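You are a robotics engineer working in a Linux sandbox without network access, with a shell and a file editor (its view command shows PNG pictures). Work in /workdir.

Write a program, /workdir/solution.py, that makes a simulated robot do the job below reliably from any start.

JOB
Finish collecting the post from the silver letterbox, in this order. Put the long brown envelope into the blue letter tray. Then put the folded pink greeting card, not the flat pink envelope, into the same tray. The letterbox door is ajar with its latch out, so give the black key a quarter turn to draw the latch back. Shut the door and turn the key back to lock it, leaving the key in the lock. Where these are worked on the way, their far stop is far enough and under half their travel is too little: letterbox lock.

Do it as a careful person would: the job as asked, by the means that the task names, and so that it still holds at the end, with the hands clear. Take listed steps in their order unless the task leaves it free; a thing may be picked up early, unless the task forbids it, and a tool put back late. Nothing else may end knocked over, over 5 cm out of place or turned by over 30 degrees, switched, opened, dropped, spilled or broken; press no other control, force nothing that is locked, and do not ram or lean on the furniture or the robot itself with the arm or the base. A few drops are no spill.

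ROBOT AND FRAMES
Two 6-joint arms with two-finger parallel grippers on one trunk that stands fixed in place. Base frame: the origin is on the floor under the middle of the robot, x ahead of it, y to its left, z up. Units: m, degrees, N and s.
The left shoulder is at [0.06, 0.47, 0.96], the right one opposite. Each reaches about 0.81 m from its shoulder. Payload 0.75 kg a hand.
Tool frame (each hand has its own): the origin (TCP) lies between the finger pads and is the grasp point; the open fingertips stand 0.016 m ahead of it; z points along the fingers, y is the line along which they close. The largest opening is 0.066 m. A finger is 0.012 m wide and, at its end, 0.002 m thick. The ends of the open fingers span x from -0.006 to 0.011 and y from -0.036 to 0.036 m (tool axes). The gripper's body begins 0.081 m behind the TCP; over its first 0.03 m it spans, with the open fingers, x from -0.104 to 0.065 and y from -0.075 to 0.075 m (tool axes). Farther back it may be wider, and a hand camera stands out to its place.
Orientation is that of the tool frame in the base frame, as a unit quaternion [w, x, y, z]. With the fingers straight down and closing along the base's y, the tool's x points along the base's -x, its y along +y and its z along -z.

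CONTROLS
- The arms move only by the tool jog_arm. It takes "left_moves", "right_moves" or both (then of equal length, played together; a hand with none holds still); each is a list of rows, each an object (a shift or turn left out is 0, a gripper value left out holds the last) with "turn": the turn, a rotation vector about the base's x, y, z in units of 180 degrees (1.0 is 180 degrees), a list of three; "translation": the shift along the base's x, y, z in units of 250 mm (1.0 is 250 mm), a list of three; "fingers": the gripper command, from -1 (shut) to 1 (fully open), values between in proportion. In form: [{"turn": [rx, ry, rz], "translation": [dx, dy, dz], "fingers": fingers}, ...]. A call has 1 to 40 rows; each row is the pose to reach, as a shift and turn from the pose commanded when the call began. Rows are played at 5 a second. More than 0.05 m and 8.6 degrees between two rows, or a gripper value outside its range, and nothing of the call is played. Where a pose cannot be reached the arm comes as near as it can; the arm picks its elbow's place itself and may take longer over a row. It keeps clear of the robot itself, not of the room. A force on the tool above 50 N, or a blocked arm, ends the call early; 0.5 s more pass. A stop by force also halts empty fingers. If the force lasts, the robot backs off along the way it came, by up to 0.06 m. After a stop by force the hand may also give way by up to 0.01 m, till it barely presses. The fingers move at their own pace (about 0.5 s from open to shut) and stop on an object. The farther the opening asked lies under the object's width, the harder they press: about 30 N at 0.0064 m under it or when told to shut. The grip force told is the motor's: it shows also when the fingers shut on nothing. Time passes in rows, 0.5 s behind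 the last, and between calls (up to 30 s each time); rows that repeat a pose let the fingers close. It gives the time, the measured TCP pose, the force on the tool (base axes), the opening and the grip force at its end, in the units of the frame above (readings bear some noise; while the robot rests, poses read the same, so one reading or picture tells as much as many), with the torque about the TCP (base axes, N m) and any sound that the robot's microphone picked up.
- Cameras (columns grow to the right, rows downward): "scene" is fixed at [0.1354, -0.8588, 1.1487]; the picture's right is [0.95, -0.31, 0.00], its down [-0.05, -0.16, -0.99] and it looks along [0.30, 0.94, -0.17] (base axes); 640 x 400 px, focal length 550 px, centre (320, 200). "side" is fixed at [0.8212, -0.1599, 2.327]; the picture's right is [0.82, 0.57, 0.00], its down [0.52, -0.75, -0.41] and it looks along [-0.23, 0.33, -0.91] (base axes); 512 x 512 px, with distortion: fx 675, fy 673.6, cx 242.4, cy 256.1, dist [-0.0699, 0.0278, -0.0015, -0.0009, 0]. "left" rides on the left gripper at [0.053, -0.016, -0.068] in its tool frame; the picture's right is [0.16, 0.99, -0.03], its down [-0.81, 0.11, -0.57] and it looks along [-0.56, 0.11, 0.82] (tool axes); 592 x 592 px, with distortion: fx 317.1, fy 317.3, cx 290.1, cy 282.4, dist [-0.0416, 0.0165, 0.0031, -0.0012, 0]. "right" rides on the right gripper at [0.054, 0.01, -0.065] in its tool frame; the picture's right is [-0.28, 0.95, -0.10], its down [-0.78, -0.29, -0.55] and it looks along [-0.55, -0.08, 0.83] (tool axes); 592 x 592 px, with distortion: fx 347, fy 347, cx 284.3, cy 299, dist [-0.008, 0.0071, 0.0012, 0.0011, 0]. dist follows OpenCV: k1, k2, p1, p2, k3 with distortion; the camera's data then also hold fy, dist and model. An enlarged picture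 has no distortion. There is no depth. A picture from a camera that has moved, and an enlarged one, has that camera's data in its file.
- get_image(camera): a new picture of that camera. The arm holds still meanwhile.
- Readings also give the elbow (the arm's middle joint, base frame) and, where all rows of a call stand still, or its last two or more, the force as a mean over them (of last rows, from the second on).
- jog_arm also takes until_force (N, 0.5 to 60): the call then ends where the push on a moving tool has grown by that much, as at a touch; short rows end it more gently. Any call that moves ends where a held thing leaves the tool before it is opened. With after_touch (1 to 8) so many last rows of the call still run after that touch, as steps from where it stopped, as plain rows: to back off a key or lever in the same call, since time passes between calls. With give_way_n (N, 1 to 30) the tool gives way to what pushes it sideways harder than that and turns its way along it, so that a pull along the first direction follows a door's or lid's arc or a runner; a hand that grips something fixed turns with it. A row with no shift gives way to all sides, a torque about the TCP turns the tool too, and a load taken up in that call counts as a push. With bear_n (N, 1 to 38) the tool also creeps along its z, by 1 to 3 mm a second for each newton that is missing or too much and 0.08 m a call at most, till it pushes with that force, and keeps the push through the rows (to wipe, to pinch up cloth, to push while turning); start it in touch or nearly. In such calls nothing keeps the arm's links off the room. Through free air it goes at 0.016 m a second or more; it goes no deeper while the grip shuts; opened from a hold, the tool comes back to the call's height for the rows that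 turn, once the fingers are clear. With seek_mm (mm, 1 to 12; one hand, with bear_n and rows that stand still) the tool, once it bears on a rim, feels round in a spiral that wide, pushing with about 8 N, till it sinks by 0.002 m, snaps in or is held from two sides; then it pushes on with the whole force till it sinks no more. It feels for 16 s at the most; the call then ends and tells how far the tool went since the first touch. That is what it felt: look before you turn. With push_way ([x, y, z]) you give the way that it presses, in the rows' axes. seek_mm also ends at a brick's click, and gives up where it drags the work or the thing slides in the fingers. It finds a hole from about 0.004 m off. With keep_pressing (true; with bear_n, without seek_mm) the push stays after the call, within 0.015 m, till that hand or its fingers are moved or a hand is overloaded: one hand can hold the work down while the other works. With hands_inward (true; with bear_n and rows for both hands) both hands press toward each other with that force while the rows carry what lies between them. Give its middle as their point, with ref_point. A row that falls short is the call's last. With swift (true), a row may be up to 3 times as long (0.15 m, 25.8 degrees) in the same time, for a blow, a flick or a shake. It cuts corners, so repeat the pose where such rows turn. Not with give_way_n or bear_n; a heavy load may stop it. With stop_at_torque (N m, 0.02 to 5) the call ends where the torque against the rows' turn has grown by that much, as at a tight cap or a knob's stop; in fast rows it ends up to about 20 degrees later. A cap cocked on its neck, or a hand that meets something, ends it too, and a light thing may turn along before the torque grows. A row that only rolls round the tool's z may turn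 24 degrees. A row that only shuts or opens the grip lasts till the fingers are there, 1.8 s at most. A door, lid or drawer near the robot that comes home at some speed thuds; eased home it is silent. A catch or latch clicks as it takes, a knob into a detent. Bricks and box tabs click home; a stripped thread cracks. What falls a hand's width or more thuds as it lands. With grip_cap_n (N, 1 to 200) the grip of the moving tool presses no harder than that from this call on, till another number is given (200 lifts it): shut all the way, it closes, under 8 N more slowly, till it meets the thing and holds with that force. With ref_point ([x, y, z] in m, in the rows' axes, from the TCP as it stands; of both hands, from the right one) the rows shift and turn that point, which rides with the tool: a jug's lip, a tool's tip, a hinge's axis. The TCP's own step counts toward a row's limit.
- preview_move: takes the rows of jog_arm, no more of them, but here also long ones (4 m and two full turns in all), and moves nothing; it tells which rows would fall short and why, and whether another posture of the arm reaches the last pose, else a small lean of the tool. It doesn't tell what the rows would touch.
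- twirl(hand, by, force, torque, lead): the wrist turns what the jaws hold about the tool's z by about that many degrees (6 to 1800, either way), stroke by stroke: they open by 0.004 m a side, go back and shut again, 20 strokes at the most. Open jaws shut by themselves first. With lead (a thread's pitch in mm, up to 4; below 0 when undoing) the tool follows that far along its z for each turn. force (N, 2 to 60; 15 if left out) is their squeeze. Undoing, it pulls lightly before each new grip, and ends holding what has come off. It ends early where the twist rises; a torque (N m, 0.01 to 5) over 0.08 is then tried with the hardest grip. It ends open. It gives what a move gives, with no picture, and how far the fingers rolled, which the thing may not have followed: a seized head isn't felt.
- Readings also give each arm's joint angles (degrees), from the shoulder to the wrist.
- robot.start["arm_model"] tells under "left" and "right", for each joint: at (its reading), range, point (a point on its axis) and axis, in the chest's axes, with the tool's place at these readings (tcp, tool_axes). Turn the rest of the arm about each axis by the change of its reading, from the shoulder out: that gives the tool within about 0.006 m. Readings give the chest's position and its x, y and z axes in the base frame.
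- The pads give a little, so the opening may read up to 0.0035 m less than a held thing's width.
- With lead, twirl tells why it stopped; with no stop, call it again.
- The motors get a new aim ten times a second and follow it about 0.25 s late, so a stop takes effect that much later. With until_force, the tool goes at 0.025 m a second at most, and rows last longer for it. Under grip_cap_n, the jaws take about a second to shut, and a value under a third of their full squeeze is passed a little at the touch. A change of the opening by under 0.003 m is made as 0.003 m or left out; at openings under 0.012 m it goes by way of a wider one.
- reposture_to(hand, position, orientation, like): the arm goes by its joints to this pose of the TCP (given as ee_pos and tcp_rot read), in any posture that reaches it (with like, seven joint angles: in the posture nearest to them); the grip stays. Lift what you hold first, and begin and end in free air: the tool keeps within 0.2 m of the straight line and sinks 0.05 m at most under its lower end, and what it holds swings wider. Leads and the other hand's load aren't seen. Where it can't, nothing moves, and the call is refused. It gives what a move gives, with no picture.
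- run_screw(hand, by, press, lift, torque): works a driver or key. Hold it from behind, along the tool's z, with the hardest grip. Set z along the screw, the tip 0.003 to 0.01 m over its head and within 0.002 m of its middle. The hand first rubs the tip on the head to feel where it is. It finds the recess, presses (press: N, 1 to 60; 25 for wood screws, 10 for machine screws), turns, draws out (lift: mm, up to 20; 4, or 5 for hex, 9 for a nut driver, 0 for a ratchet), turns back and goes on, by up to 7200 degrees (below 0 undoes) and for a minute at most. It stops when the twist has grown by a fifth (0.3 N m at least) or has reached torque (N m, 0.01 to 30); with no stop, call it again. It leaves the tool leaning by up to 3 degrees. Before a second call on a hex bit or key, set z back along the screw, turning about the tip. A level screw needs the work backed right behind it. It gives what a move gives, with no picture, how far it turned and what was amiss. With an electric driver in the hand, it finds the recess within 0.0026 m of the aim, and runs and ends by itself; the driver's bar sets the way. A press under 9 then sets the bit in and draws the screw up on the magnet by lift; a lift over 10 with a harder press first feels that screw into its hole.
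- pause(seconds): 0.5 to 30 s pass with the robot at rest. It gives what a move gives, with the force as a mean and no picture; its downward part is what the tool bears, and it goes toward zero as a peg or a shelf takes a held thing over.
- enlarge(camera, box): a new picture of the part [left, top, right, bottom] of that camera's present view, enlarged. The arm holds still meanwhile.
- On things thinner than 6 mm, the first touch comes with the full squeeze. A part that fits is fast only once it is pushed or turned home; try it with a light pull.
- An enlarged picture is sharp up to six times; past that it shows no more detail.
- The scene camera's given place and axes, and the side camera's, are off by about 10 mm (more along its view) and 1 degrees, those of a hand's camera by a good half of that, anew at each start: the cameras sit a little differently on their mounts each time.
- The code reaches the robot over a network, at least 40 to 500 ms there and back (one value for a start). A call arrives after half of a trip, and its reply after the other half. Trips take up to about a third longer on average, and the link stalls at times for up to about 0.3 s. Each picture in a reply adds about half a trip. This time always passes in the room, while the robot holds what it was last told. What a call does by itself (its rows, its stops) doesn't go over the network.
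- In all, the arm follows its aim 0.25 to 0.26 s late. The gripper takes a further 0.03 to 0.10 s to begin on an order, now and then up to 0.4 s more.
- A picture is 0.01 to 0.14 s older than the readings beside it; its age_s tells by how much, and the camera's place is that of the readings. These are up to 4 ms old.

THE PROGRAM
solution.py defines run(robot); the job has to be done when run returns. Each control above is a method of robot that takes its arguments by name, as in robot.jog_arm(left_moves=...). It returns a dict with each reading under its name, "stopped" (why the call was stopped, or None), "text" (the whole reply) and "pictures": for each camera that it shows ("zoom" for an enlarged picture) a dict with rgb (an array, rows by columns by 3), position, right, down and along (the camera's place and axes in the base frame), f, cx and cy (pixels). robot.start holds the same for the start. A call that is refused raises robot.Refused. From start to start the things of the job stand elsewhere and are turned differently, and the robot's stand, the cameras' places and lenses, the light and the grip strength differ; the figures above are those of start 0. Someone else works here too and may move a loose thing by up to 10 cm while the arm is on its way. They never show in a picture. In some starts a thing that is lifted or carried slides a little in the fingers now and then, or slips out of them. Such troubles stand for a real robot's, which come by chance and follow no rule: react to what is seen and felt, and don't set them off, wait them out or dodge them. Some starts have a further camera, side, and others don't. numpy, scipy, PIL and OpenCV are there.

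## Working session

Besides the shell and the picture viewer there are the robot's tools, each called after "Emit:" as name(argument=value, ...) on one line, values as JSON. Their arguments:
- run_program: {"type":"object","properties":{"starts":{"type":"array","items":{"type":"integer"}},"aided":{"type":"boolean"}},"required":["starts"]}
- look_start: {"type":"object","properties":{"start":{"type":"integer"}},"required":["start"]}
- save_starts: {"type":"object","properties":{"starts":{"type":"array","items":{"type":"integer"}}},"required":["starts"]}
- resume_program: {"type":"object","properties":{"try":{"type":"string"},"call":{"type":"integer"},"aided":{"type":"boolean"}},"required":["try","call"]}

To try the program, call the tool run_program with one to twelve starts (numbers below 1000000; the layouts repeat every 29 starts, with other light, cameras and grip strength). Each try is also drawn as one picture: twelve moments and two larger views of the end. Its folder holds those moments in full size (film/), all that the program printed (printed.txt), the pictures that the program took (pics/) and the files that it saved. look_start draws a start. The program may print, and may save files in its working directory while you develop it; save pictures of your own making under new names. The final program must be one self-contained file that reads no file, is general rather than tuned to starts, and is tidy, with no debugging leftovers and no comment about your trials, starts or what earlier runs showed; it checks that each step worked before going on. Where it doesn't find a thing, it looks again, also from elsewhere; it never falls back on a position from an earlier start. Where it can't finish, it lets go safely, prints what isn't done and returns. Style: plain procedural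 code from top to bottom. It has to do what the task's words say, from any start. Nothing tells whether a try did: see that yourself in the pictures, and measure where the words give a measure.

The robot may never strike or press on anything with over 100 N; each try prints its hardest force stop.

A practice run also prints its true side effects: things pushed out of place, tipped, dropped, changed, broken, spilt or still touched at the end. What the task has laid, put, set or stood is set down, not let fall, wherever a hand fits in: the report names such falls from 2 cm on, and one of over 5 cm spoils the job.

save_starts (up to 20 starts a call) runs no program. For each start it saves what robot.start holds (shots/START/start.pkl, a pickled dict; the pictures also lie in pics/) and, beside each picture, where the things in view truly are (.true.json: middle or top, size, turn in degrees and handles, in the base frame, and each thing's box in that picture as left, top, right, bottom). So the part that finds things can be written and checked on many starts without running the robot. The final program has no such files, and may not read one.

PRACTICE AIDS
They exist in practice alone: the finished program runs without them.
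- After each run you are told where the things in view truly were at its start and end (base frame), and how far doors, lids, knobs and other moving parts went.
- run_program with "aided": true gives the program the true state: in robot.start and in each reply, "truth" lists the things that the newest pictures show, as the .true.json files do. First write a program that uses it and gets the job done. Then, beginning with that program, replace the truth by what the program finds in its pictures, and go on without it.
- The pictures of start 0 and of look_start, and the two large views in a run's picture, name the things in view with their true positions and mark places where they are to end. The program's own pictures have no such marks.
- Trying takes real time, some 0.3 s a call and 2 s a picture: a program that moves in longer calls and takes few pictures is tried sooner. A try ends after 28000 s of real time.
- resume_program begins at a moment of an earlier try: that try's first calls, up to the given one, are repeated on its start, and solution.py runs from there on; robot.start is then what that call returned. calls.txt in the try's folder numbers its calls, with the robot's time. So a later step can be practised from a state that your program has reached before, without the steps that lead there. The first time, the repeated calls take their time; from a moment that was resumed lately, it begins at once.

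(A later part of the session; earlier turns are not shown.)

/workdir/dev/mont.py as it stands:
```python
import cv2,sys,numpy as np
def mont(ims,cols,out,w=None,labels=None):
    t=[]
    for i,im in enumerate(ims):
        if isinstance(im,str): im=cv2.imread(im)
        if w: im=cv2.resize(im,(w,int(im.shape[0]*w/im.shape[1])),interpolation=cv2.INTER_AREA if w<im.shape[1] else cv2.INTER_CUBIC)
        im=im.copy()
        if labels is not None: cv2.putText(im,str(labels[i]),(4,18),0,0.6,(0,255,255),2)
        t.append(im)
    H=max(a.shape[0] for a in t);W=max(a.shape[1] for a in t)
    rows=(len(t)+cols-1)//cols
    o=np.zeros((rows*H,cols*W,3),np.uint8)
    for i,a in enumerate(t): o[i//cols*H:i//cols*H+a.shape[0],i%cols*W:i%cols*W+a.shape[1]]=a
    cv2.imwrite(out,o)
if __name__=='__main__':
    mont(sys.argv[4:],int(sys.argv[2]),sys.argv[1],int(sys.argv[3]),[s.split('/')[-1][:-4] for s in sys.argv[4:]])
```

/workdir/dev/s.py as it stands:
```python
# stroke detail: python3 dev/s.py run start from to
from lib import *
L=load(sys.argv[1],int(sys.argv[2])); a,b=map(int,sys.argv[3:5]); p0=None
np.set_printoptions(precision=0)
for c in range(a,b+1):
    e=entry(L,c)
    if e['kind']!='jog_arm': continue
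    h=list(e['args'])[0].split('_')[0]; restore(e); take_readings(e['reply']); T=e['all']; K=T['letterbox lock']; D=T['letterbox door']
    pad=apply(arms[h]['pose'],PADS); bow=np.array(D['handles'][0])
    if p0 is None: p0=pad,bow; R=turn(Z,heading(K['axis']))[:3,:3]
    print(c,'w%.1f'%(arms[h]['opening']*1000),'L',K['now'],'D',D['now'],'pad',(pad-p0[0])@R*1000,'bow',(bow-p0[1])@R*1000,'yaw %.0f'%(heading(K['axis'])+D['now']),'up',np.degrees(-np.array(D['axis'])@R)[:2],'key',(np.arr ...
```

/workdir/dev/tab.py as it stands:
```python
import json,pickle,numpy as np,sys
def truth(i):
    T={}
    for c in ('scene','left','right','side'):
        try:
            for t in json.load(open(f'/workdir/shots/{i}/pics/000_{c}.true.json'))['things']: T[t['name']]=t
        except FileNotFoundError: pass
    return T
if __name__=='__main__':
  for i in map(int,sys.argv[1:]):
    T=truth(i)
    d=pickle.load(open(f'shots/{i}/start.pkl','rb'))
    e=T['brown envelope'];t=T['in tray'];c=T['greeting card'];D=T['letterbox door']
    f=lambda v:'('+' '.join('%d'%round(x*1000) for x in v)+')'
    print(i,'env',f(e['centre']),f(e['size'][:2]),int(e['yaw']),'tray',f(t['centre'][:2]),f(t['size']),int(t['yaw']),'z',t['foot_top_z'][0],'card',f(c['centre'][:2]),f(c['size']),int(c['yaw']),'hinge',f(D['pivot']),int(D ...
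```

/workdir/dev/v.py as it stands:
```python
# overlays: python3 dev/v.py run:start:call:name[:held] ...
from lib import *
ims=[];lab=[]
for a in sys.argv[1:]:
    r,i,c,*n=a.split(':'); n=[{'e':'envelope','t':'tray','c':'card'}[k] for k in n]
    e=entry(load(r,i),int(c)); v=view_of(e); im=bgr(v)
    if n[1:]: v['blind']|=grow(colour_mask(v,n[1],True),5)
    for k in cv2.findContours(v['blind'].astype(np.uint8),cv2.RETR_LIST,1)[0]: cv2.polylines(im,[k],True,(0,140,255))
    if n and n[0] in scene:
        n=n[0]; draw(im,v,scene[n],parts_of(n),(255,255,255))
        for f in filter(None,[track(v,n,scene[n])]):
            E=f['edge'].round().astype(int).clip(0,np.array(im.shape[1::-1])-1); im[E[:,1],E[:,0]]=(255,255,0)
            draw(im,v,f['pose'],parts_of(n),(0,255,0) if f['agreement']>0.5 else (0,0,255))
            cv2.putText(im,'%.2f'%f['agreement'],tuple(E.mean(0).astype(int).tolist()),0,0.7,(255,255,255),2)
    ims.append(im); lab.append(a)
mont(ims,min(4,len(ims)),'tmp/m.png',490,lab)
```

View /workdir/tmp/m.png

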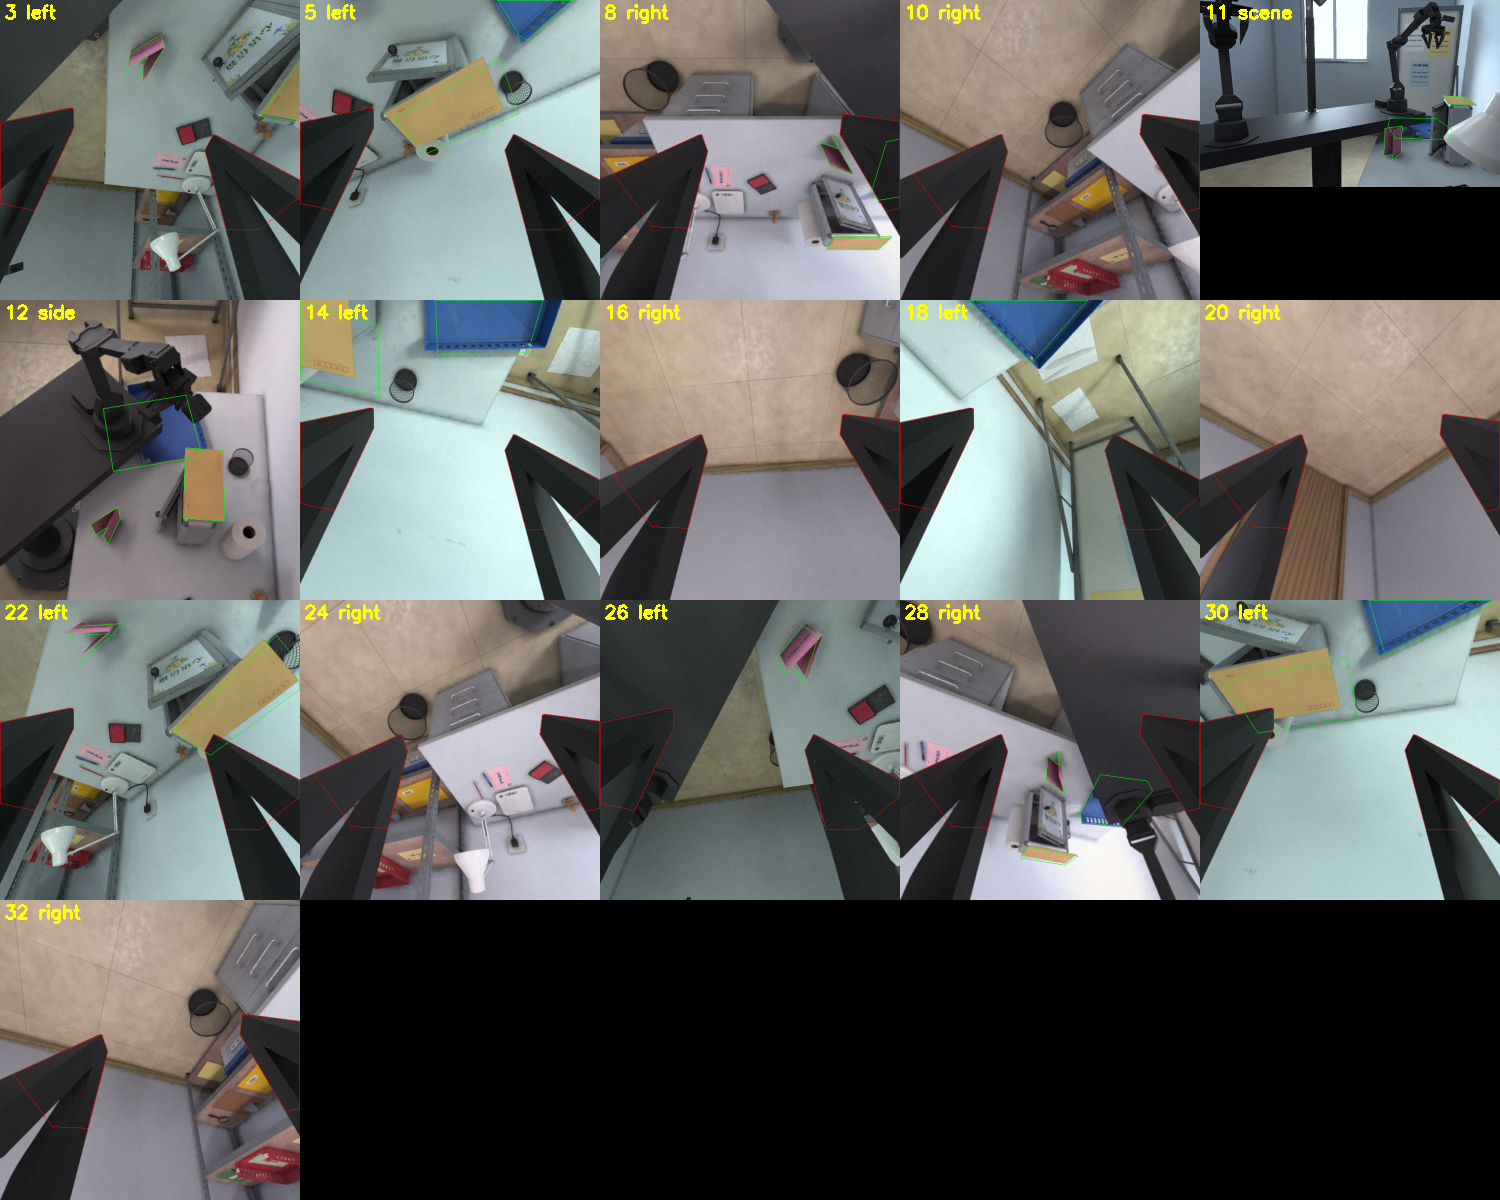

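```bash
cd /workdir && sed -i "s/E=f\['edge'\]/E=f['match'][1]/; s/'c':'card'}/'c':'card','f':'fallen card'}/" dev/v.py && python3 dev/v.py 029:122:35:t 029:122:58:t 029:122:60:t 029:122:53:t
```

```text
(no output)
```

View /workdir/tmp/m.png

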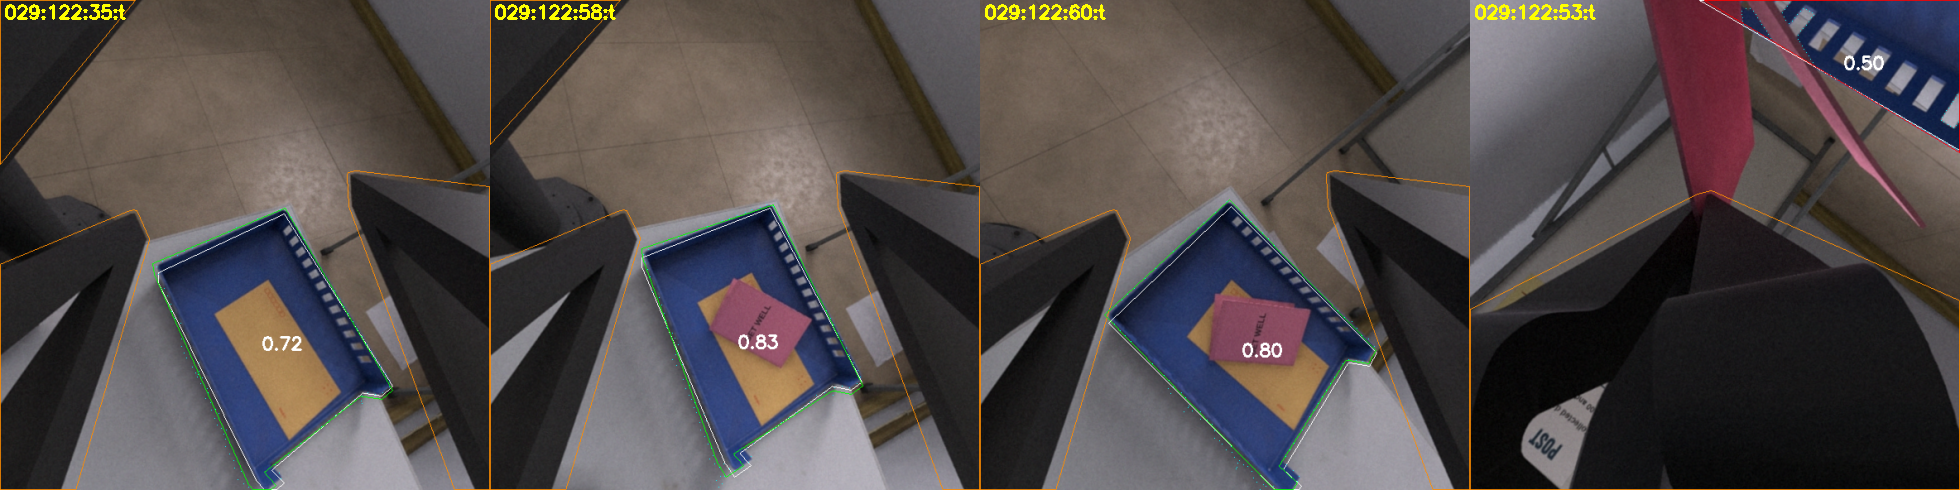

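```bash
cd /workdir && cat > dev/a32.py <<'E'
from lib import *
def white_of(view):
    greys = view["smooth"][::4, ::4].reshape(-1, 3) + 1
    greys = greys[greys.sum(axis=1) >= np.median(greys.sum(axis=1))]
    greys, white = greys / greys.mean(axis=1, keepdims=True), np.ones(3)
    for limit in (0.35, 0.15):
        tint = np.ptp(greys / white, axis=1)
        white = np.median(greys[tint <= max(limit, np.percentile(tint, 5))], axis=0)
    return white
for d in sorted(glob.glob('runs/029_*'))+sorted(glob.glob('runs/024_*'))[:6]:
    F=sorted(glob.glob(d+'/pics/*.png')); W={}
    for f in F:
        c=f.split('_')[-1][:-4]; im=cv2.imread(f)[...,::-1].astype(np.float32)
        w=white_of({'smooth':cv2.GaussianBlur(im,(0,0),0.9)}); W.setdefault(c,[]).append('%d/%d'%(100*(w[0]-w[2]),100*(w[1]-1)))
    print(d)
    for c in W: print('  ',c,' '.join(W[c][:16]))
E
python3 dev/a32.py
```

```text
runs/029_start119
   left -10/-2 -9/-2 -9/-2 -9/-2 -10/-2 -10/-2 -10/-2 -10/-2 -10/-2 -10/-2 -9/-1 -9/-1 -9/-1 -10/-1 -10/-2 -9/-2
   right 0/0 0/0 0/0
   scene -11/0 -11/0
   side -24/0 -24/0
runs/029_start122
   left 22/1 -5/-1 21/1
   right -4/-2 -2/-2 -4/-2 -5/-2 -4/-2 -5/-2 -1/-2 -2/-2 -1/-2 25/-1 -2/-2 -1/-2 -3/-2 -2/-2 0/-2 -2/-2
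   scene -5/0 -5/0 -5/0
   side -14/0 -14/0 -14/0
runs/029_start127
   left -12/4 -10/4 -14/4 -12/4 17/6 -10/4 -14/4 -14/4 -14/4 -13/4 -12/4 -11/4 -12/4 -11/3 -11/3 -12/4
   right 23/0 -6/-2 23/0
   scene -18/0 -18/0
   side 0/-2 0/-2
runs/029_start144
   left 31/-3 -3/-4 0/-3 -3/-4 -3/-4 -3/-4 -3/-4 0/-3 0/-3 -1/-4 -1/-3 -3/-4 0/-3 -3/-4 -1/-3
   right 0/-3 0/-3 -1/-4 -1/-4 -1/-4 -2/-4 1/-3 -1/-4 0/-4 0/-4 0/-3 -1/-5 -1/-4 0/-3
   scene -9/0 -9/0 -9/0
   side -15/0 -15/0 -15/0
runs/029_start205
   left -12/-4 -11/-3 -12/-4 -13/-4 -13/-4 -13/-5 -13/-5 -12/-4 -11/-3 -13/-4 -10/-2 -10/-2 -11/-2 -12/-4 -12/-3 -12/-4
   right -5/0 -7/-1 -6/-1
   scene -10/5 -10/5
   side 0/3 0/3
runs/029_start206
   left -16/0 -17/0 -16/0 -17/0 -16/0 -17/0 -15/0 -17/0 -17/0 -15/0 -15/0 -16/0 -17/0 -17/0 -17/0 -17/0
   right 18/6 -16/0 -18/0
   scene 1/-1 1/-1
   side -12/1 -12/1
runs/024_start1013
   left -13/-4 -12/-4 -13/-4 -14/-4 -14/-4 -13/-4 -11/-4 -13/-4 -14/-4 -14/-4 -14/-4 -14/-4 -13/-4 -11/-4 -12/-4 -11/-4
   right 16/0 -15/0 17/0 -13/0 17/0 -14/0 -13/0 -13/0
   scene -16/-3 -16/-3
   side 2/-4 2/-4
runs/024_start1020
   left -2/0 -2/0 -2/0 -2/0 -2/0 -2/0 -2/0 -2/0 -2/0 -1/0 -2/0 -1/0 -2/0 -2/0 -2/0 -3/0
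   right -3/-2 -3/-3 -3/-3 -2/-2 -2/-2 -2/-2 -2/-2 -2/-2 -3/-2 -4/-4 -4/-4 -4/-4 -4/-4
   scene -1/1 -1/1
   side -6/0 -6/0
runs/024_start118
   left -3/0 -3/0 -2/0 -2/0 -3/0 -2/0 -3/0 -1/0 -2/0 -2/0 -2/0 -2/0 -2/0 -1/0 -3/0 -4/0
   right 1/0 1/0 0/0 0/0 24/1 1/0 2/0 0/0
   scene 3/-1 3/-1
   side -13/3 -13/3
runs/024_start119
   left -10/-2 -9/-2 -9/-2 -10/-2 -9/-2 -10/-2 -10/-2 -10/-2 -10/-2 -11/-2 -10/-2 -10/-2 -10/-2 -4/-1 -9/-2 -9/-1
   right 0/0 0/0 0/0 0/0 0/0 0/0 0/0 33/3 0/0 0/0 0/0 0/0 33/3 0/0 0/0 0/0
   scene -11/0 -11/0 -11/0 -11/0 -11/0
   side -24/0 -24/0 -24/0 -24/0 -24/0
runs/024_start122
   left 22/1 -5/-1 22/1
   right -4/-2 -2/-2 -4/-2 -5/-2 -4/-2 -5/-2 -5/-2 -5/-2 -5/-2 -2/-2 -1/-2 -3/-2 0/-2 -2/-2 -1/-2 -1/-2
   scene -5/0 -5/0
   side -14/0 -14/0
runs/024_start126
   left 7/0 3/0 7/0 8/0 7/0 5/0 1/0 8/0 4/0 4/0 5/0 4/0 5/0 6/0 7/0 6/0
   right 17/6 -3/3 -4/3 -7/4 16/6 -4/3 -2/3 -5/4
   scene -4/0 -4/0
   side -4/0 -4/0
```

```bash
cd /workdir && python3 dev/s.py 029 205 127 141;  python3 dev/s.py 029 205 148 162; python3 dev/a29.py 029; python3 dev/a29.py 024;python3 dev/a29.py 023; cat dev/a29.py
```

```text
128 w35.0 L 0.0 D 0.1 pad [0. 0. 0.] bow [0. 0. 0.] yaw 50 up [0. 0.] key [-13.   3.  -1.] kyaw -11 hyaw 6 6
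129 w35.0 L 0.0 D 0.1 pad [26.  7.  3.] bow [0. 0. 0.] yaw 50 up [0. 0.] key [-13.   3.  -1.] kyaw -11 hyaw -2 6
130 w4.3 L 0.0 D 0.1 pad [27.  6.  3.] bow [0. 0. 0.] yaw 50 up [0. 0.] key [-13.   3.   0.] kyaw -10 hyaw -2 6
131 w4.3 L 0.1 D -0.0 pad [44.  1.  3.] bow [17. -3.  0.] yaw 55 up [0. 0.] key [-12.   1.   0.] kyaw -6 hyaw 3 6
132 w4.3 L -0.0 D -0.0 pad [44.  1.  4.] bow [16. -2.  0.] yaw 55 up [0. 0.] key [-13.   2.   0.] kyaw -5 hyaw 3 12
133 w4.3 L -0.0 D -0.0 pad [44.  2.  4.] bow [17. -2.  0.] yaw 55 up [0. 0.] key [-12.   1.   0.] kyaw -5 hyaw 3 16
134 w4.6 L -0.0 D -0.0 pad [44.  2.  4.] bow [17. -2.  0.] yaw 55 up [0. 0.] key [-12.   1.   0.] kyaw -5 hyaw 3 19
135 w5.3 L -0.0 D -0.0 pad [44.  3.  4.] bow [18. -1.  0.] yaw 55 up [0. 0.] key [-12.   1.   0.] kyaw -5 hyaw 2 20
136 w4.3 L 0.0 D -0.0 pad [45.  2.  3.] bow [18. -1.  0.] yaw 55 up [0. 0.] key [-13.   1.   0.] kyaw -5 hyaw 3 1
137 w5.1 L 0.0 D -0.0 pad [45.  2.  3.] bow [18. -1.  0.] yaw 55 up [0. 0.] key [-13.   1.   0.] kyaw -5 hyaw 3 0
138 w25.2 L 0.0 D 0.1 pad [45.  3.  3.] bow [18. -1.  0.] yaw 55 up [0. 0.] key [-12.   1.  -1.] kyaw -4 hyaw 3 5
139 w25.2 L 0.0 D 0.1 pad [ 6. -3.  2.] bow [18. -1.  0.] yaw 55 up [0. 0.] key [-12.   1.  -1.] kyaw -4 hyaw 3 5
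140 w66.0 L 0.0 D 0.1 pad [ 6. -3.  1.] bow [18. -1.  0.] yaw 55 up [0. 0.] key [-12.   1.  -1.] kyaw -4 hyaw 3 5
149 w34.8 L 0.1 D 0.1 pad [0. 0. 0.] bow [0. 0. 0.] yaw 55 up [0. 0.] key [-12.   1.  -1.] kyaw -5 hyaw 6 5
150 w34.8 L 0.1 D 0.1 pad [26.  7.  3.] bow [0. 0. 0.] yaw 55 up [0. 0.] key [-12.   1.  -1.] kyaw -6 hyaw 2 5
151 w4.3 L 0.1 D 0.0 pad [26.  7.  4.] bow [0. 0. 0.] yaw 55 up [0. 0.] key [-12.   1.   0.] kyaw -5 hyaw 2 3
152 w4.3 L 0.1 D -0.0 pad [38.  2.  4.] bow [ 9. -5.  0.] yaw 58 up [0. 0.] key [-9.  1.  0.] kyaw -4 hyaw 3 2
153 w4.3 L -0.0 D -0.0 pad [39.  3.  4.] bow [10. -3.  0.] yaw 58 up [0. 0.] key [-10.   1.   0.] kyaw -4 hyaw 3 12
154 w4.3 L -0.0 D -0.0 pad [39.  4.  4.] bow [10. -3.  0.] yaw 58 up [0. 0.] key [-10.   1.   0.] kyaw -4 hyaw 3 16
155 w4.8 L -0.0 D -0.0 pad [39.  4.  4.] bow [11. -2.  0.] yaw 59 up [0. 0.] key [-9.  1.  0.] kyaw -5 hyaw 2 18
156 w5.3 L -0.0 D -0.0 pad [40.  5.  4.] bow [12. -1.  0.] yaw 59 up [0. 0.] key [-10.   1.   0.] kyaw -5 hyaw 2 20
157 w4.3 L 0.0 D -0.0 pad [40.  4.  4.] bow [12. -1.  0.] yaw 59 up [0. 0.] key [-10.   1.   0.] kyaw -5 hyaw 3 1
158 w5.1 L 0.0 D 0.0 pad [40.  4.  4.] bow [12. -1.  0.] yaw 59 up [0. 0.] key [-10.   1.   0.] kyaw -5 hyaw 3 1
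159 w25.2 L 0.0 D 0.0 pad [40.  4.  4.] bow [12. -1.  0.] yaw 59 up [0. 0.] key [-10.   1.  -1.] kyaw -5 hyaw 3 4
160 w25.2 L 0.0 D 0.0 pad [ 1. -1.  3.] bow [12. -1.  0.] yaw 59 up [0. 0.] key [-10.   1.  -1.] kyaw -5 hyaw 3 4
161 w65.6 L 0.0 D 0.0 pad [ 1. -1.  3.] bow [12. -1.  0.] yaw 59 up [0. 0.] key [-10.   1.  -1.] kyaw -5 hyaw 3 4
029 119 128 L 0.0 w5.5 hyaw -1 pitch -1 roll -1 [-2.  0.  0.] t1 y0 | [-2.  0.  0.] t2 y0 | [-2.  0.  0.] t2 y0
029 127 104 L 0.0 w5.5 hyaw -17 pitch 6 roll -1 [-3.  1.  0.] t3 y-3 | [-3.  1. -1.] t2 y-2 | [-3.  1. -1.] t2 y-2
029 144 116 L -0.0 w5.6 hyaw 1 pitch -1 roll -0 [-2.  1.  0.] t2 y-0 | [-2.  1.  0.] t2 y-0 | [-2.  1.  0.] t2 y-0
029 205 108 L 0.0 w5.6 hyaw -13 pitch 7 roll -0 [-2. -1.  1.] t2 y2 | [-11.  -1.  -1.] t4 y7 | [-13.   3.  -1.] t6 y-11
029 205 138 L 0.0 w5.1 hyaw 3 pitch -0 roll -0 [-13.   1.   0.] t0 y-5 | [-12.   1.  -1.] t5 y-4 | [-12.   1.  -1.] t5 y-4
029 205 159 L 0.0 w5.1 hyaw 3 pitch -0 roll -0 [-10.   1.   0.] t1 y-5 | [-10.   1.  -1.] t4 y-5 | [-10.   1.  -1.] t4 y-5
029 206 110 L 0.0 w5.6 hyaw -7 pitch 6 roll -1 [-2. -1.  1.] t4 y-0 | [-4. -0.  0.] t2 y-1 | [-3.  0.  0.] t2 y-1
024 1013 128 L 0.1 w5.2 hyaw -0 pitch 0 roll 5 [-2. -1.  0.] t5 y0 | [-3.  0.  0.] t2 y1 | [-3.  0.  0.] t2 y1
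024 1020 118 L 7.7 w5.6 hyaw -8 pitch 6 roll -5 [-2.  0.  0.] t6 y-1 | [-2.  0.  0.] t8 y-1 | [-2.  0.  0.] t8 y-1
024 118 149 L 3.7 w5.6 hyaw -22 pitch 5 roll 3 [-2.  1.  0.] t2 y-2 | [-1. -0.  0.] t4 y-1 | [-1. -0.  0.] t4 y-1
024 119 244 L 4.0 w5.6 hyaw 6 pitch -2 roll 3 [-2. -0.  0.] t2 y2 | [-12.  -2.  -1.] t5 y5 | [-12.  -2.  -1.] t5 y5
024 119 262 L 1.8 w5.5 hyaw 5 pitch -2 roll 4 [-11.  -2.   0.] t4 y7 | [-13.  -2.  -1.] t5 y8 | [-13.  -2.  -1.] t5 y8
024 119 280 L 1.8 w5.6 hyaw -4 pitch 0 roll 5 [-13.  -0.   1.] t5 y2 | [-13.  -1.  -1.] t5 y2 | [-13.  -1.  -1.] t5 y2
024 119 299 L 1.7 w5.5 hyaw -1 pitch -2 roll 4 [-10.   0.   0.] t4 y2 | [-12.  -2.  -1.] t5 y8 | [-12.  -2.  -1.] t5 y8
024 119 319 L 1.8 w5.5 hyaw -2 pitch -2 roll 4 [-12.  -2.   0.] t3 y7 | [-12.   1.  -1.] t5 y-5 | [-12.   1.  -1.] t5 y-4
024 119 337 L 1.7 w5.5 hyaw -3 pitch -0 roll 4 [-10.   1.   0.] t4 y-6 | [-10.   0.  -1.] t4 y-4 | [-10.   0.  -1.] t4 y-4
024 122 95 L -0.0 w5.2 hyaw -5 pitch -1 roll 5 [-1. -0.  0.] t5 y0 | [-11.   1.  -1.] t4 y-1 | [-11.   0.  -1.] t4 y1
024 122 119 L -0.0 w5.5 hyaw -6 pitch 5 roll 2 [-6. -0.  0.] t2 y1 | [-13.   1.  -1.] t5 y-2 | [-13.   1.  -1.] t5 y-2
024 122 138 L -0.0 w5.5 hyaw -7 pitch 5 roll 4 [-6.  1.  0.] t3 y-3 | [-12.   1.  -1.] t4 y-4 | [-12.   1.  -1.] t4 y-4
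024 122 156 L -0.0 w5.5 hyaw -8 pitch 5 roll 4 [-6.  1.  0.] t3 y-6 | [-11.  -1.  -1.] t4 y2 | [-11.  -1.  -1.] t4 y2
024 126 122 L 0.7 w5.1 hyaw -11 pitch 6 roll 3 [-3.  0.  1.] t4 y-2 | [-9. -0. -1.] t4 y2 | [-12.  -3.  -2.] t6 y12
024 126 141 L -0.0 w5.1 hyaw 5 pitch 5 roll 4 [-11.  -2.   0.] t4 y10 | [-11.  -2.  -2.] t6 y8 | [-11.  -2.  -2.] t6 y8
024 126 159 L -0.0 w5.1 hyaw 4 pitch 4 roll 4 [-12.  -2.   0.] t3 y10 | [-12.  -2.  -2.] t6 y8 | [-12.  -2.  -2.] t6 y9
024 126 178 L -0.0 w4.8 hyaw 5 pitch 5 roll 5 [-12.  -1.   0.] t5 y8 | [-12.  -1.  -2.] t5 y6 | [-12.  -1.  -2.] t5 y6
024 126 196 L -0.0 w4.8 hyaw 4 pitch 6 roll 5 [-11.  -1.   1.] t6 y4 | [-11.  -1.  -1.] t5 y4 | [-11.  -1.  -1.] t5 y4
024 126 215 L -0.0 w5.1 hyaw 3 pitch 6 roll 5 [-9.  0.  1.] t5 y0 | [-9.  0. -1.] t4 y0 | [-9.  0. -1.] t4 y0
024 126 234 L -0.0 w5.1 hyaw 4 pitch 6 roll 5 [-10.  -0.   1.] t6 y-2 | [-10.  -0.  -1.] t4 y-2 | [-10.  -0.  -1.] t4 y-2
024 136 131 L 1.5 w5.8 hyaw -4 pitch 6 roll 5 [-2.  1.  1.] t5 y-2 | [-2.  1.  0.] t3 y-1 | [-2.  1.  0.] t3 y-1
024 2045 136 L 4.0 w5.3 hyaw -2 pitch 6 roll 4 [-3.  0.  1.] t4 y-3 | [-3.  0.  0.] t5 y-1 | [-3.  0.  0.] t5 y-1
023 0 118 L 4.8 w5.8 hyaw -6 pitch 6 roll 5 [-3.  0.  0.] t4 y-1 | [-3.  0.  0.] t5 y1 | [-3.  0.  0.] t5 y1
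023 1 122 L 1.2 w5.6 hyaw -3 pitch 1 roll 6 [-3. -0.  0.] t6 y-2 | [-2. -0.  0.] t2 y-2 | [-2. -0.  0.] t2 y-2
023 17 280 L -0.0 w5.8 hyaw -2 pitch 0 roll 5 [-2.  1.  0.] t5 y-1 | [-2.  1.  0.] t2 y0 | [-2.  1.  0.] t2 y0
023 2 74 L -0.0 w5.4 hyaw -14 pitch 4 roll 4 [-3. -0.  0.] t3 y-2 | [-3. -0.  0.] t2 y-2 | [-3. -0.  0.] t2 y-2
023 7 105 L 0.4 w5.5 hyaw -18 pitch 7 roll -3 [-2.  0.  0.] t4 y1 | [-2.  0. -1.] t2 y1 | [-2.  0. -1.] t2 y1
023 75 110 L -0.0 w5.7 hyaw -0 pitch 1 roll 5 [-3.  0.  1.] t5 y-2 | [-3.  0.  0.] t2 y0 | [-3.  0.  0.] t2 y0
# key releases
from lib import *
import os,re
np.set_printoptions(precision=0)
for d in sorted(glob.glob('/workdir/runs/0*_start*')):
    run,i=re.findall(r'(\d+)_start(\d+)',d)[0]
    if run not in sys.argv[1:] or not os.path.exists(d+'/log.pkl'): continue
    L=[e for e in load(run,int(i)) if e['kind']=='jog_arm']
    for a,b,c in zip(L,L[1:],L[2:]):
        h=list(b['args'])[0].split('_')[0]
        if 0.003<a['reply'][h+'_grip_width']<0.012 and b['reply'][h+'_grip_width']>0.012 and a['all']['letterbox lock']['now']<20:
            o=[]
            for e in (a,b,c):
                K=e['all']['letterbox lock']; k=e['all']['black key']; R=turn(Z,heading(K['axis']))[:3,:3]
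                o.append('%s t%s y%.0f'%((np.array(k['centre'])-K['pivot'])@R*1000,k['tilt'],wrap(k['yaw']-heading(K['axis']),180)))
            restore(b); P=arms[h]['pose']
            print(run,i,b['call'],'L',a['all']['letterbox lock']['now'],'w%.1f'%(a['reply'][h+'_grip_width']*1000),'hyaw %.0f pitch %.0f roll %.0f'%(heading(P[:,2])-heading(K['axis']),-np.degrees(P[2,2]),np.degrees(P[2,0])),' | '.join(o))
```

```bash
cd /workdir && ls -t dev/e*.py | head -5; ls runs | tail -12; for r in 025_start122 026_start122 027_start122 028_start126; do echo == $r; cut -c1-200 runs/$r/notes.txt | head -30; done; cat $(ls -t dev/e[0-9]*.py | head -1); python3 - <<'E'
import sys; sys.path.insert(0,'dev')
from tab import truth
T=truth(2)
for n in ('black key','letterbox lock','letterbox door'): print({k:v for k,v in T[n].items() if k!='box'})
E
```

```text
dev/ed.py
dev/e14.py
dev/e13.py
dev/e12.py
dev/e11.py
024_start144
024_start2045
025_start122
026_start122
027_start122
028_start126
029_start119
029_start122
029_start127
029_start144
029_start205
029_start206
== 025_start122
== 026_start122
== 027_start122
== 028_start126

def run(robot):
    survey(robot, {"tray": 0, "envelope": BOX_HEIGHT, "card": 0}, get_ready(robot), (-45, -90, 25, 75, -20))
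    place_letterbox()
    put_in_tray(robot,'envelope'); put_in_tray(robot,'card')
    push_door(robot,10)
    for x,depth in itertools.product((-2,-4,0),(0,4)):
        plan=plan_stroke(scene['door'],0,60,-30); hand=plan['hand']; look_at_door(robot,plan); travel(robot,hand,plan['joints'][0])
        def kp(door,t,back=0): return door@shift(*scene['scale']*KEY_BOW)@turn(X,t)@pointing(0,0,-90)@shift(-x/1000,0,-0.013+depth/1000-back)
        settle(robot,hand,kp(scene['door'],0,0.04),0.003); v=take_view(robot,hand); door=observe_door(v)
        set_opening(robot,hand,0.035); settle(robot,hand,kp(door,0),0.001); set_opening(robot,hand,0); robot.get_image(camera=hand)
        b0=np.array(TRUE['letterbox door']['handles'][0])-arms[hand]['pose'][:3,3]; o=[]
        for t in (-20,-30,-40,-48,-56):
            g=glide(robot,hand,kp(door,t),0.004)
            b=(np.array(TRUE['letterbox door']['handles'][0])-arms[hand]['pose'][:3,3]-b0)@arms[hand]['pose'][:3,:3]*1000
            r=[e for e in LOG if e['kind']=='jog_arm'][-1]['reply']
            o.append('w%.1f q%.2f x%+.0f z%+.0f T%.0f|'%(arms[hand]['opening']*1000,np.dot(r[hand+'_wrist_torque'],door[:3,0]),b[0],b[2],np.degrees(np.hypot(*TRUE['letterbox door']['axis'][:2]))))
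            if not g: break
        robot.get_image(camera=hand)
        note('EXP',depth,x,*o)
        if g: glide(robot,hand,kp(door,-5),0.004)
        set_opening(robot,hand,0.04); glide(robot,hand,kp(door,-5 if g else t,0.05)); set_opening(robot,hand,FULL_OPENING); observe_door(take_view(robot,hand))
{'name': 'black key', 'centre': [0.391, 0.357, 0.831], 'size': [0.039, 0.023, 0.005], 'yaw': 17.0, 'tilt': 2, 'foot_top_z': [0.827, 0.834]}
{'name': 'letterbox lock', 'centre': [0.408, 0.354, 0.831], 'moves': 'turns', 'axis': [0.96, 0.28, 0.0], 'pivot': [0.393, 0.357, 0.831], 'now': 0.0, 'shut_open': [0.0, 90.0]}
{'name': 'letterbox door', 'centre': [0.383, 0.413, 0.826], 'handles': [[0.382, 0.354, 0.831]], 'moves': 'turns', 'axis': [0.0, 0.0, -1.0], 'pivot': [0.359, 0.493, 0.711], 'now': 25.0, 'shut_open': [0.0, 112.0]}cut: runs/025_start122/notes.txt: No such file or directory
cut: runs/026_start122/notes.txt: No such file or directory
cut: runs/027_start122/notes.txt: No such file or directory
cut: runs/028_start126/notes.txt: No such file or directory
```

```bash
cd /workdir && for r in 025_start122 026_start122 027_start122 028_start126; do echo == $r; ls runs/$r | tr '\n' ' '; cut -c1-220 runs/$r/printed.txt | head -24; done; tail -40 runs/027_start122/solution.py
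```

```text
== 025_start122
calls.txt film film.png printed.txt solution.py s w5.2 -1 0 5 | 0.008 w8.4 -7 -1 3 | 0.011 w11.6 -7 -1 3 | 0.014 w14.5 -7 -1 3 | 0.017 w17.4 -7 -1 3 | 0.025 w25.5 -7 -1 3 | 
== 026_start122
calls.txt film film.png printed.txt solution.py s w5.2 -1 0 5 h 0.0 0.0 | back w5.2 -1 0 5 h -0.1 0.0 | back w5.2 -3 0 5 h -1.4 0.1 | back w5.2 -3 0 5 h -3.5 -0.3 | 0.025 w25.2 -11 -1 4 h -4.2 -0.3 | 
== 027_start122
calls.txt film film.png printed.txt solution.py s w5.2 -1 0 5 h 0.0 0.0 | back w5.2 -1 0 4 h 0.0 0.0 | back w5.2 -2 0 2 h 0.0 -0.4 | back w5.2 -2 0 2 h -0.4 -1.0 | 0.025 w25.2 -2 0 2 h -0.2 -2.1 | 
== 028_start126
calls.txt film film.png printed.txt solution.py s w34.6 -12 -2 6 58.0 h 0.0 0.0 | soft w4.8 -12 0 3 58.0 h 1.4 1.1 | in w5.1 -13 0 2 58.0 h 1.9 1.0 | in w5.1 -12 0 2 58.0 h 4.8 1.4 | in w4.8 -11 1 4 58.0 h 7.3 1.9 | tw w5.1 -11 1 7 57.0 h 7.3 2.2 | tw w5.1 -11 0 5 57.
import numpy as np
P=[]
def show(r,t):
    T={x['name']:x for x in r['truth']}; K=T['letterbox lock']; k=T['black key']; a=np.array(K['axis']); d=np.array(k['centre'])-K['pivot']
    p=np.array(r['right_ee_pos']); P.append(p)
    print(t,'w%.1f'%(r['right_grip_width']*1000),'%.0f %.0f'%(d@a*1000,d[2]*1000),k['tilt'],'h %.1f %.1f'%((p-P[0])@a*1000,(p-P[0])[2]*1000),end=' | '); return a
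def run(robot):
    a=show(robot.start,'s')
    for i in range(3):
        show(robot.jog_arm(right_moves=[{'turn':list(a*1.7/180)}]*2),'back')
    for w in (0.025,):
        show(robot.jog_arm(right_moves=[{'fingers':2*w/0.066-1}]),w)
```

```bash
cd /workdir && cat > dev/q.py <<'E'
import numpy as np
P=[]; H='left'
def show(r,t):
    T={x['name']:x for x in r['truth']}; K=T['letterbox lock']; k=T['black key']; a=np.array(K['axis']); d=np.array(k['centre'])-K['pivot']; y=np.cross([0,0,1],a)
    p=np.array(r[H+'_ee_pos']); P.append(p)
    print(t,'w%.1f'%(r[H+'_grip_width']*1000),'g%.0f'%r[H+'_grip_force'],'k %.0f %.0f %.0f'%(d@a*1000,d@y*1000,d[2]*1000),'t%s y%.0f'%(k['tilt'],(k['yaw']-np.degrees(np.arctan2(a[1],a[0]))+90)%180-90),'L%s'%K['now'],'h %.1f %.1f %.1f'%((p-P[0])@a*1000,(p-P[0])@y*1000,(p-P[0])[2]*1000),end=' | '); return a
def jog(robot,t,rows,**k): return show(robot.jog_arm(**{H+'_moves':rows},**k),t)
def f(w): return {'fingers':2*w/0.066-1}
E
cat dev/q.py - > solution.py <<'E'
def run(robot):
    a=show(robot.start,'s')
    for cap in (15,6,2,1): jog(robot,'cap%d'%cap,[f(0)]*2,grip_cap_n=cap)
    jog(robot,'open',[f(0.025)]*2)
E
sed -n 104,110p runs/029_start205/calls.txt | cut -c1-200
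```

```text
104 257.8 s jog_arm
105 258.8 s jog_arm
106 261.0 s jog_arm
107 262.2 s jog_arm
108 263.4 s jog_arm
109 265.4 s jog_arm
110 266.6 s jog_arm
```

Emit:
resume_program(try="029_start205", call=106, aided=true)

```text
start 205: the program ran to its end; ended at 266 s after 5 calls; force stops 0; side effects: the hand isn't clear of letterbox door; picture: runs/030_start205/film.png
truly, at the start (base frame, m): brown envelope middle [0.435, 0.487, 0.975], turned -48.0 degrees; in tray middle [0.148, 0.662, 0.725], turned 143.0 degrees; greeting card middle [0.309, 0.054, 0.765], turned -91.0 degrees; letterbox lock middle [0.408, 0.354, 0.831], turned to 0.0 degrees (shut 0.0, open 90.0); letterbox door middle [0.383, 0.413, 0.826], turned to 25.0 degrees (shut 0.0, open 112.0); black key middle [0.391, 0.357, 0.831], turned 17.0 degrees; letterbox middle [0.446, 0.459, 0.834], turned -48.0 degrees
truly, at the end (base frame, m): brown envelope middle [0.147, 0.602, 0.698], turned -129.0 degrees; in tray middle [0.148, 0.662, 0.725], turned 143.0 degrees; greeting card middle [0.226, 0.701, 0.725], turned -119.0 degrees; letterbox lock middle [0.464, 0.392, 0.831], turned to 0.1 degrees (shut 0.0, open 90.0); letterbox door middle [0.41, 0.428, 0.826], turned to 0.1 degrees (shut 0.0, open 112.0); black key middle [0.442, 0.379, 0.83], turned 44.0 degrees; letterbox middle [0.438, 0.461, 0.834], turned -40.0 degrees; rubber stamp middle [0.627, 0.307, 0.731], turned -67.0 degrees; ink pad middle [0.682, 0.112, 0.701], turned -59.0 degrees
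truly, parts that move: letterbox lock turns from 0 (shut) to 90 (open) degrees: 0 at the start, 0 to 90 on the way, 0.1 at the end; letterbox door turns from 0 (shut) to 112 (open) degrees: 25 at the start, -0 to 25 on the way, 0.1 at the end
s w4.4 g31 k -2 -1 1 t4 y2 L0.0 h 0.0 0.0 0.0 | cap15 w4.8 g16 k -2 -1 1 t3 y2 L0.0 h 0.0 0.0 0.1 | cap6 w5.3 g7 k -2 -1 1 t3 y2 L0.0 h -0.1 -0.1 -0.1 | cap2 w5.4 g4 k -3 -1 1 t3 y2 L0.0 h -0.1 -0.1 -0.1 | cap1 w5.6 g3 k -3 -1 1 t3 y2 L0.1 h -0.1 -0.1 -0.1 | open w24.7 g0 k -11 1 -1 t4 y-6 L0.1 h -0.1 -0.6 0.0 |
```

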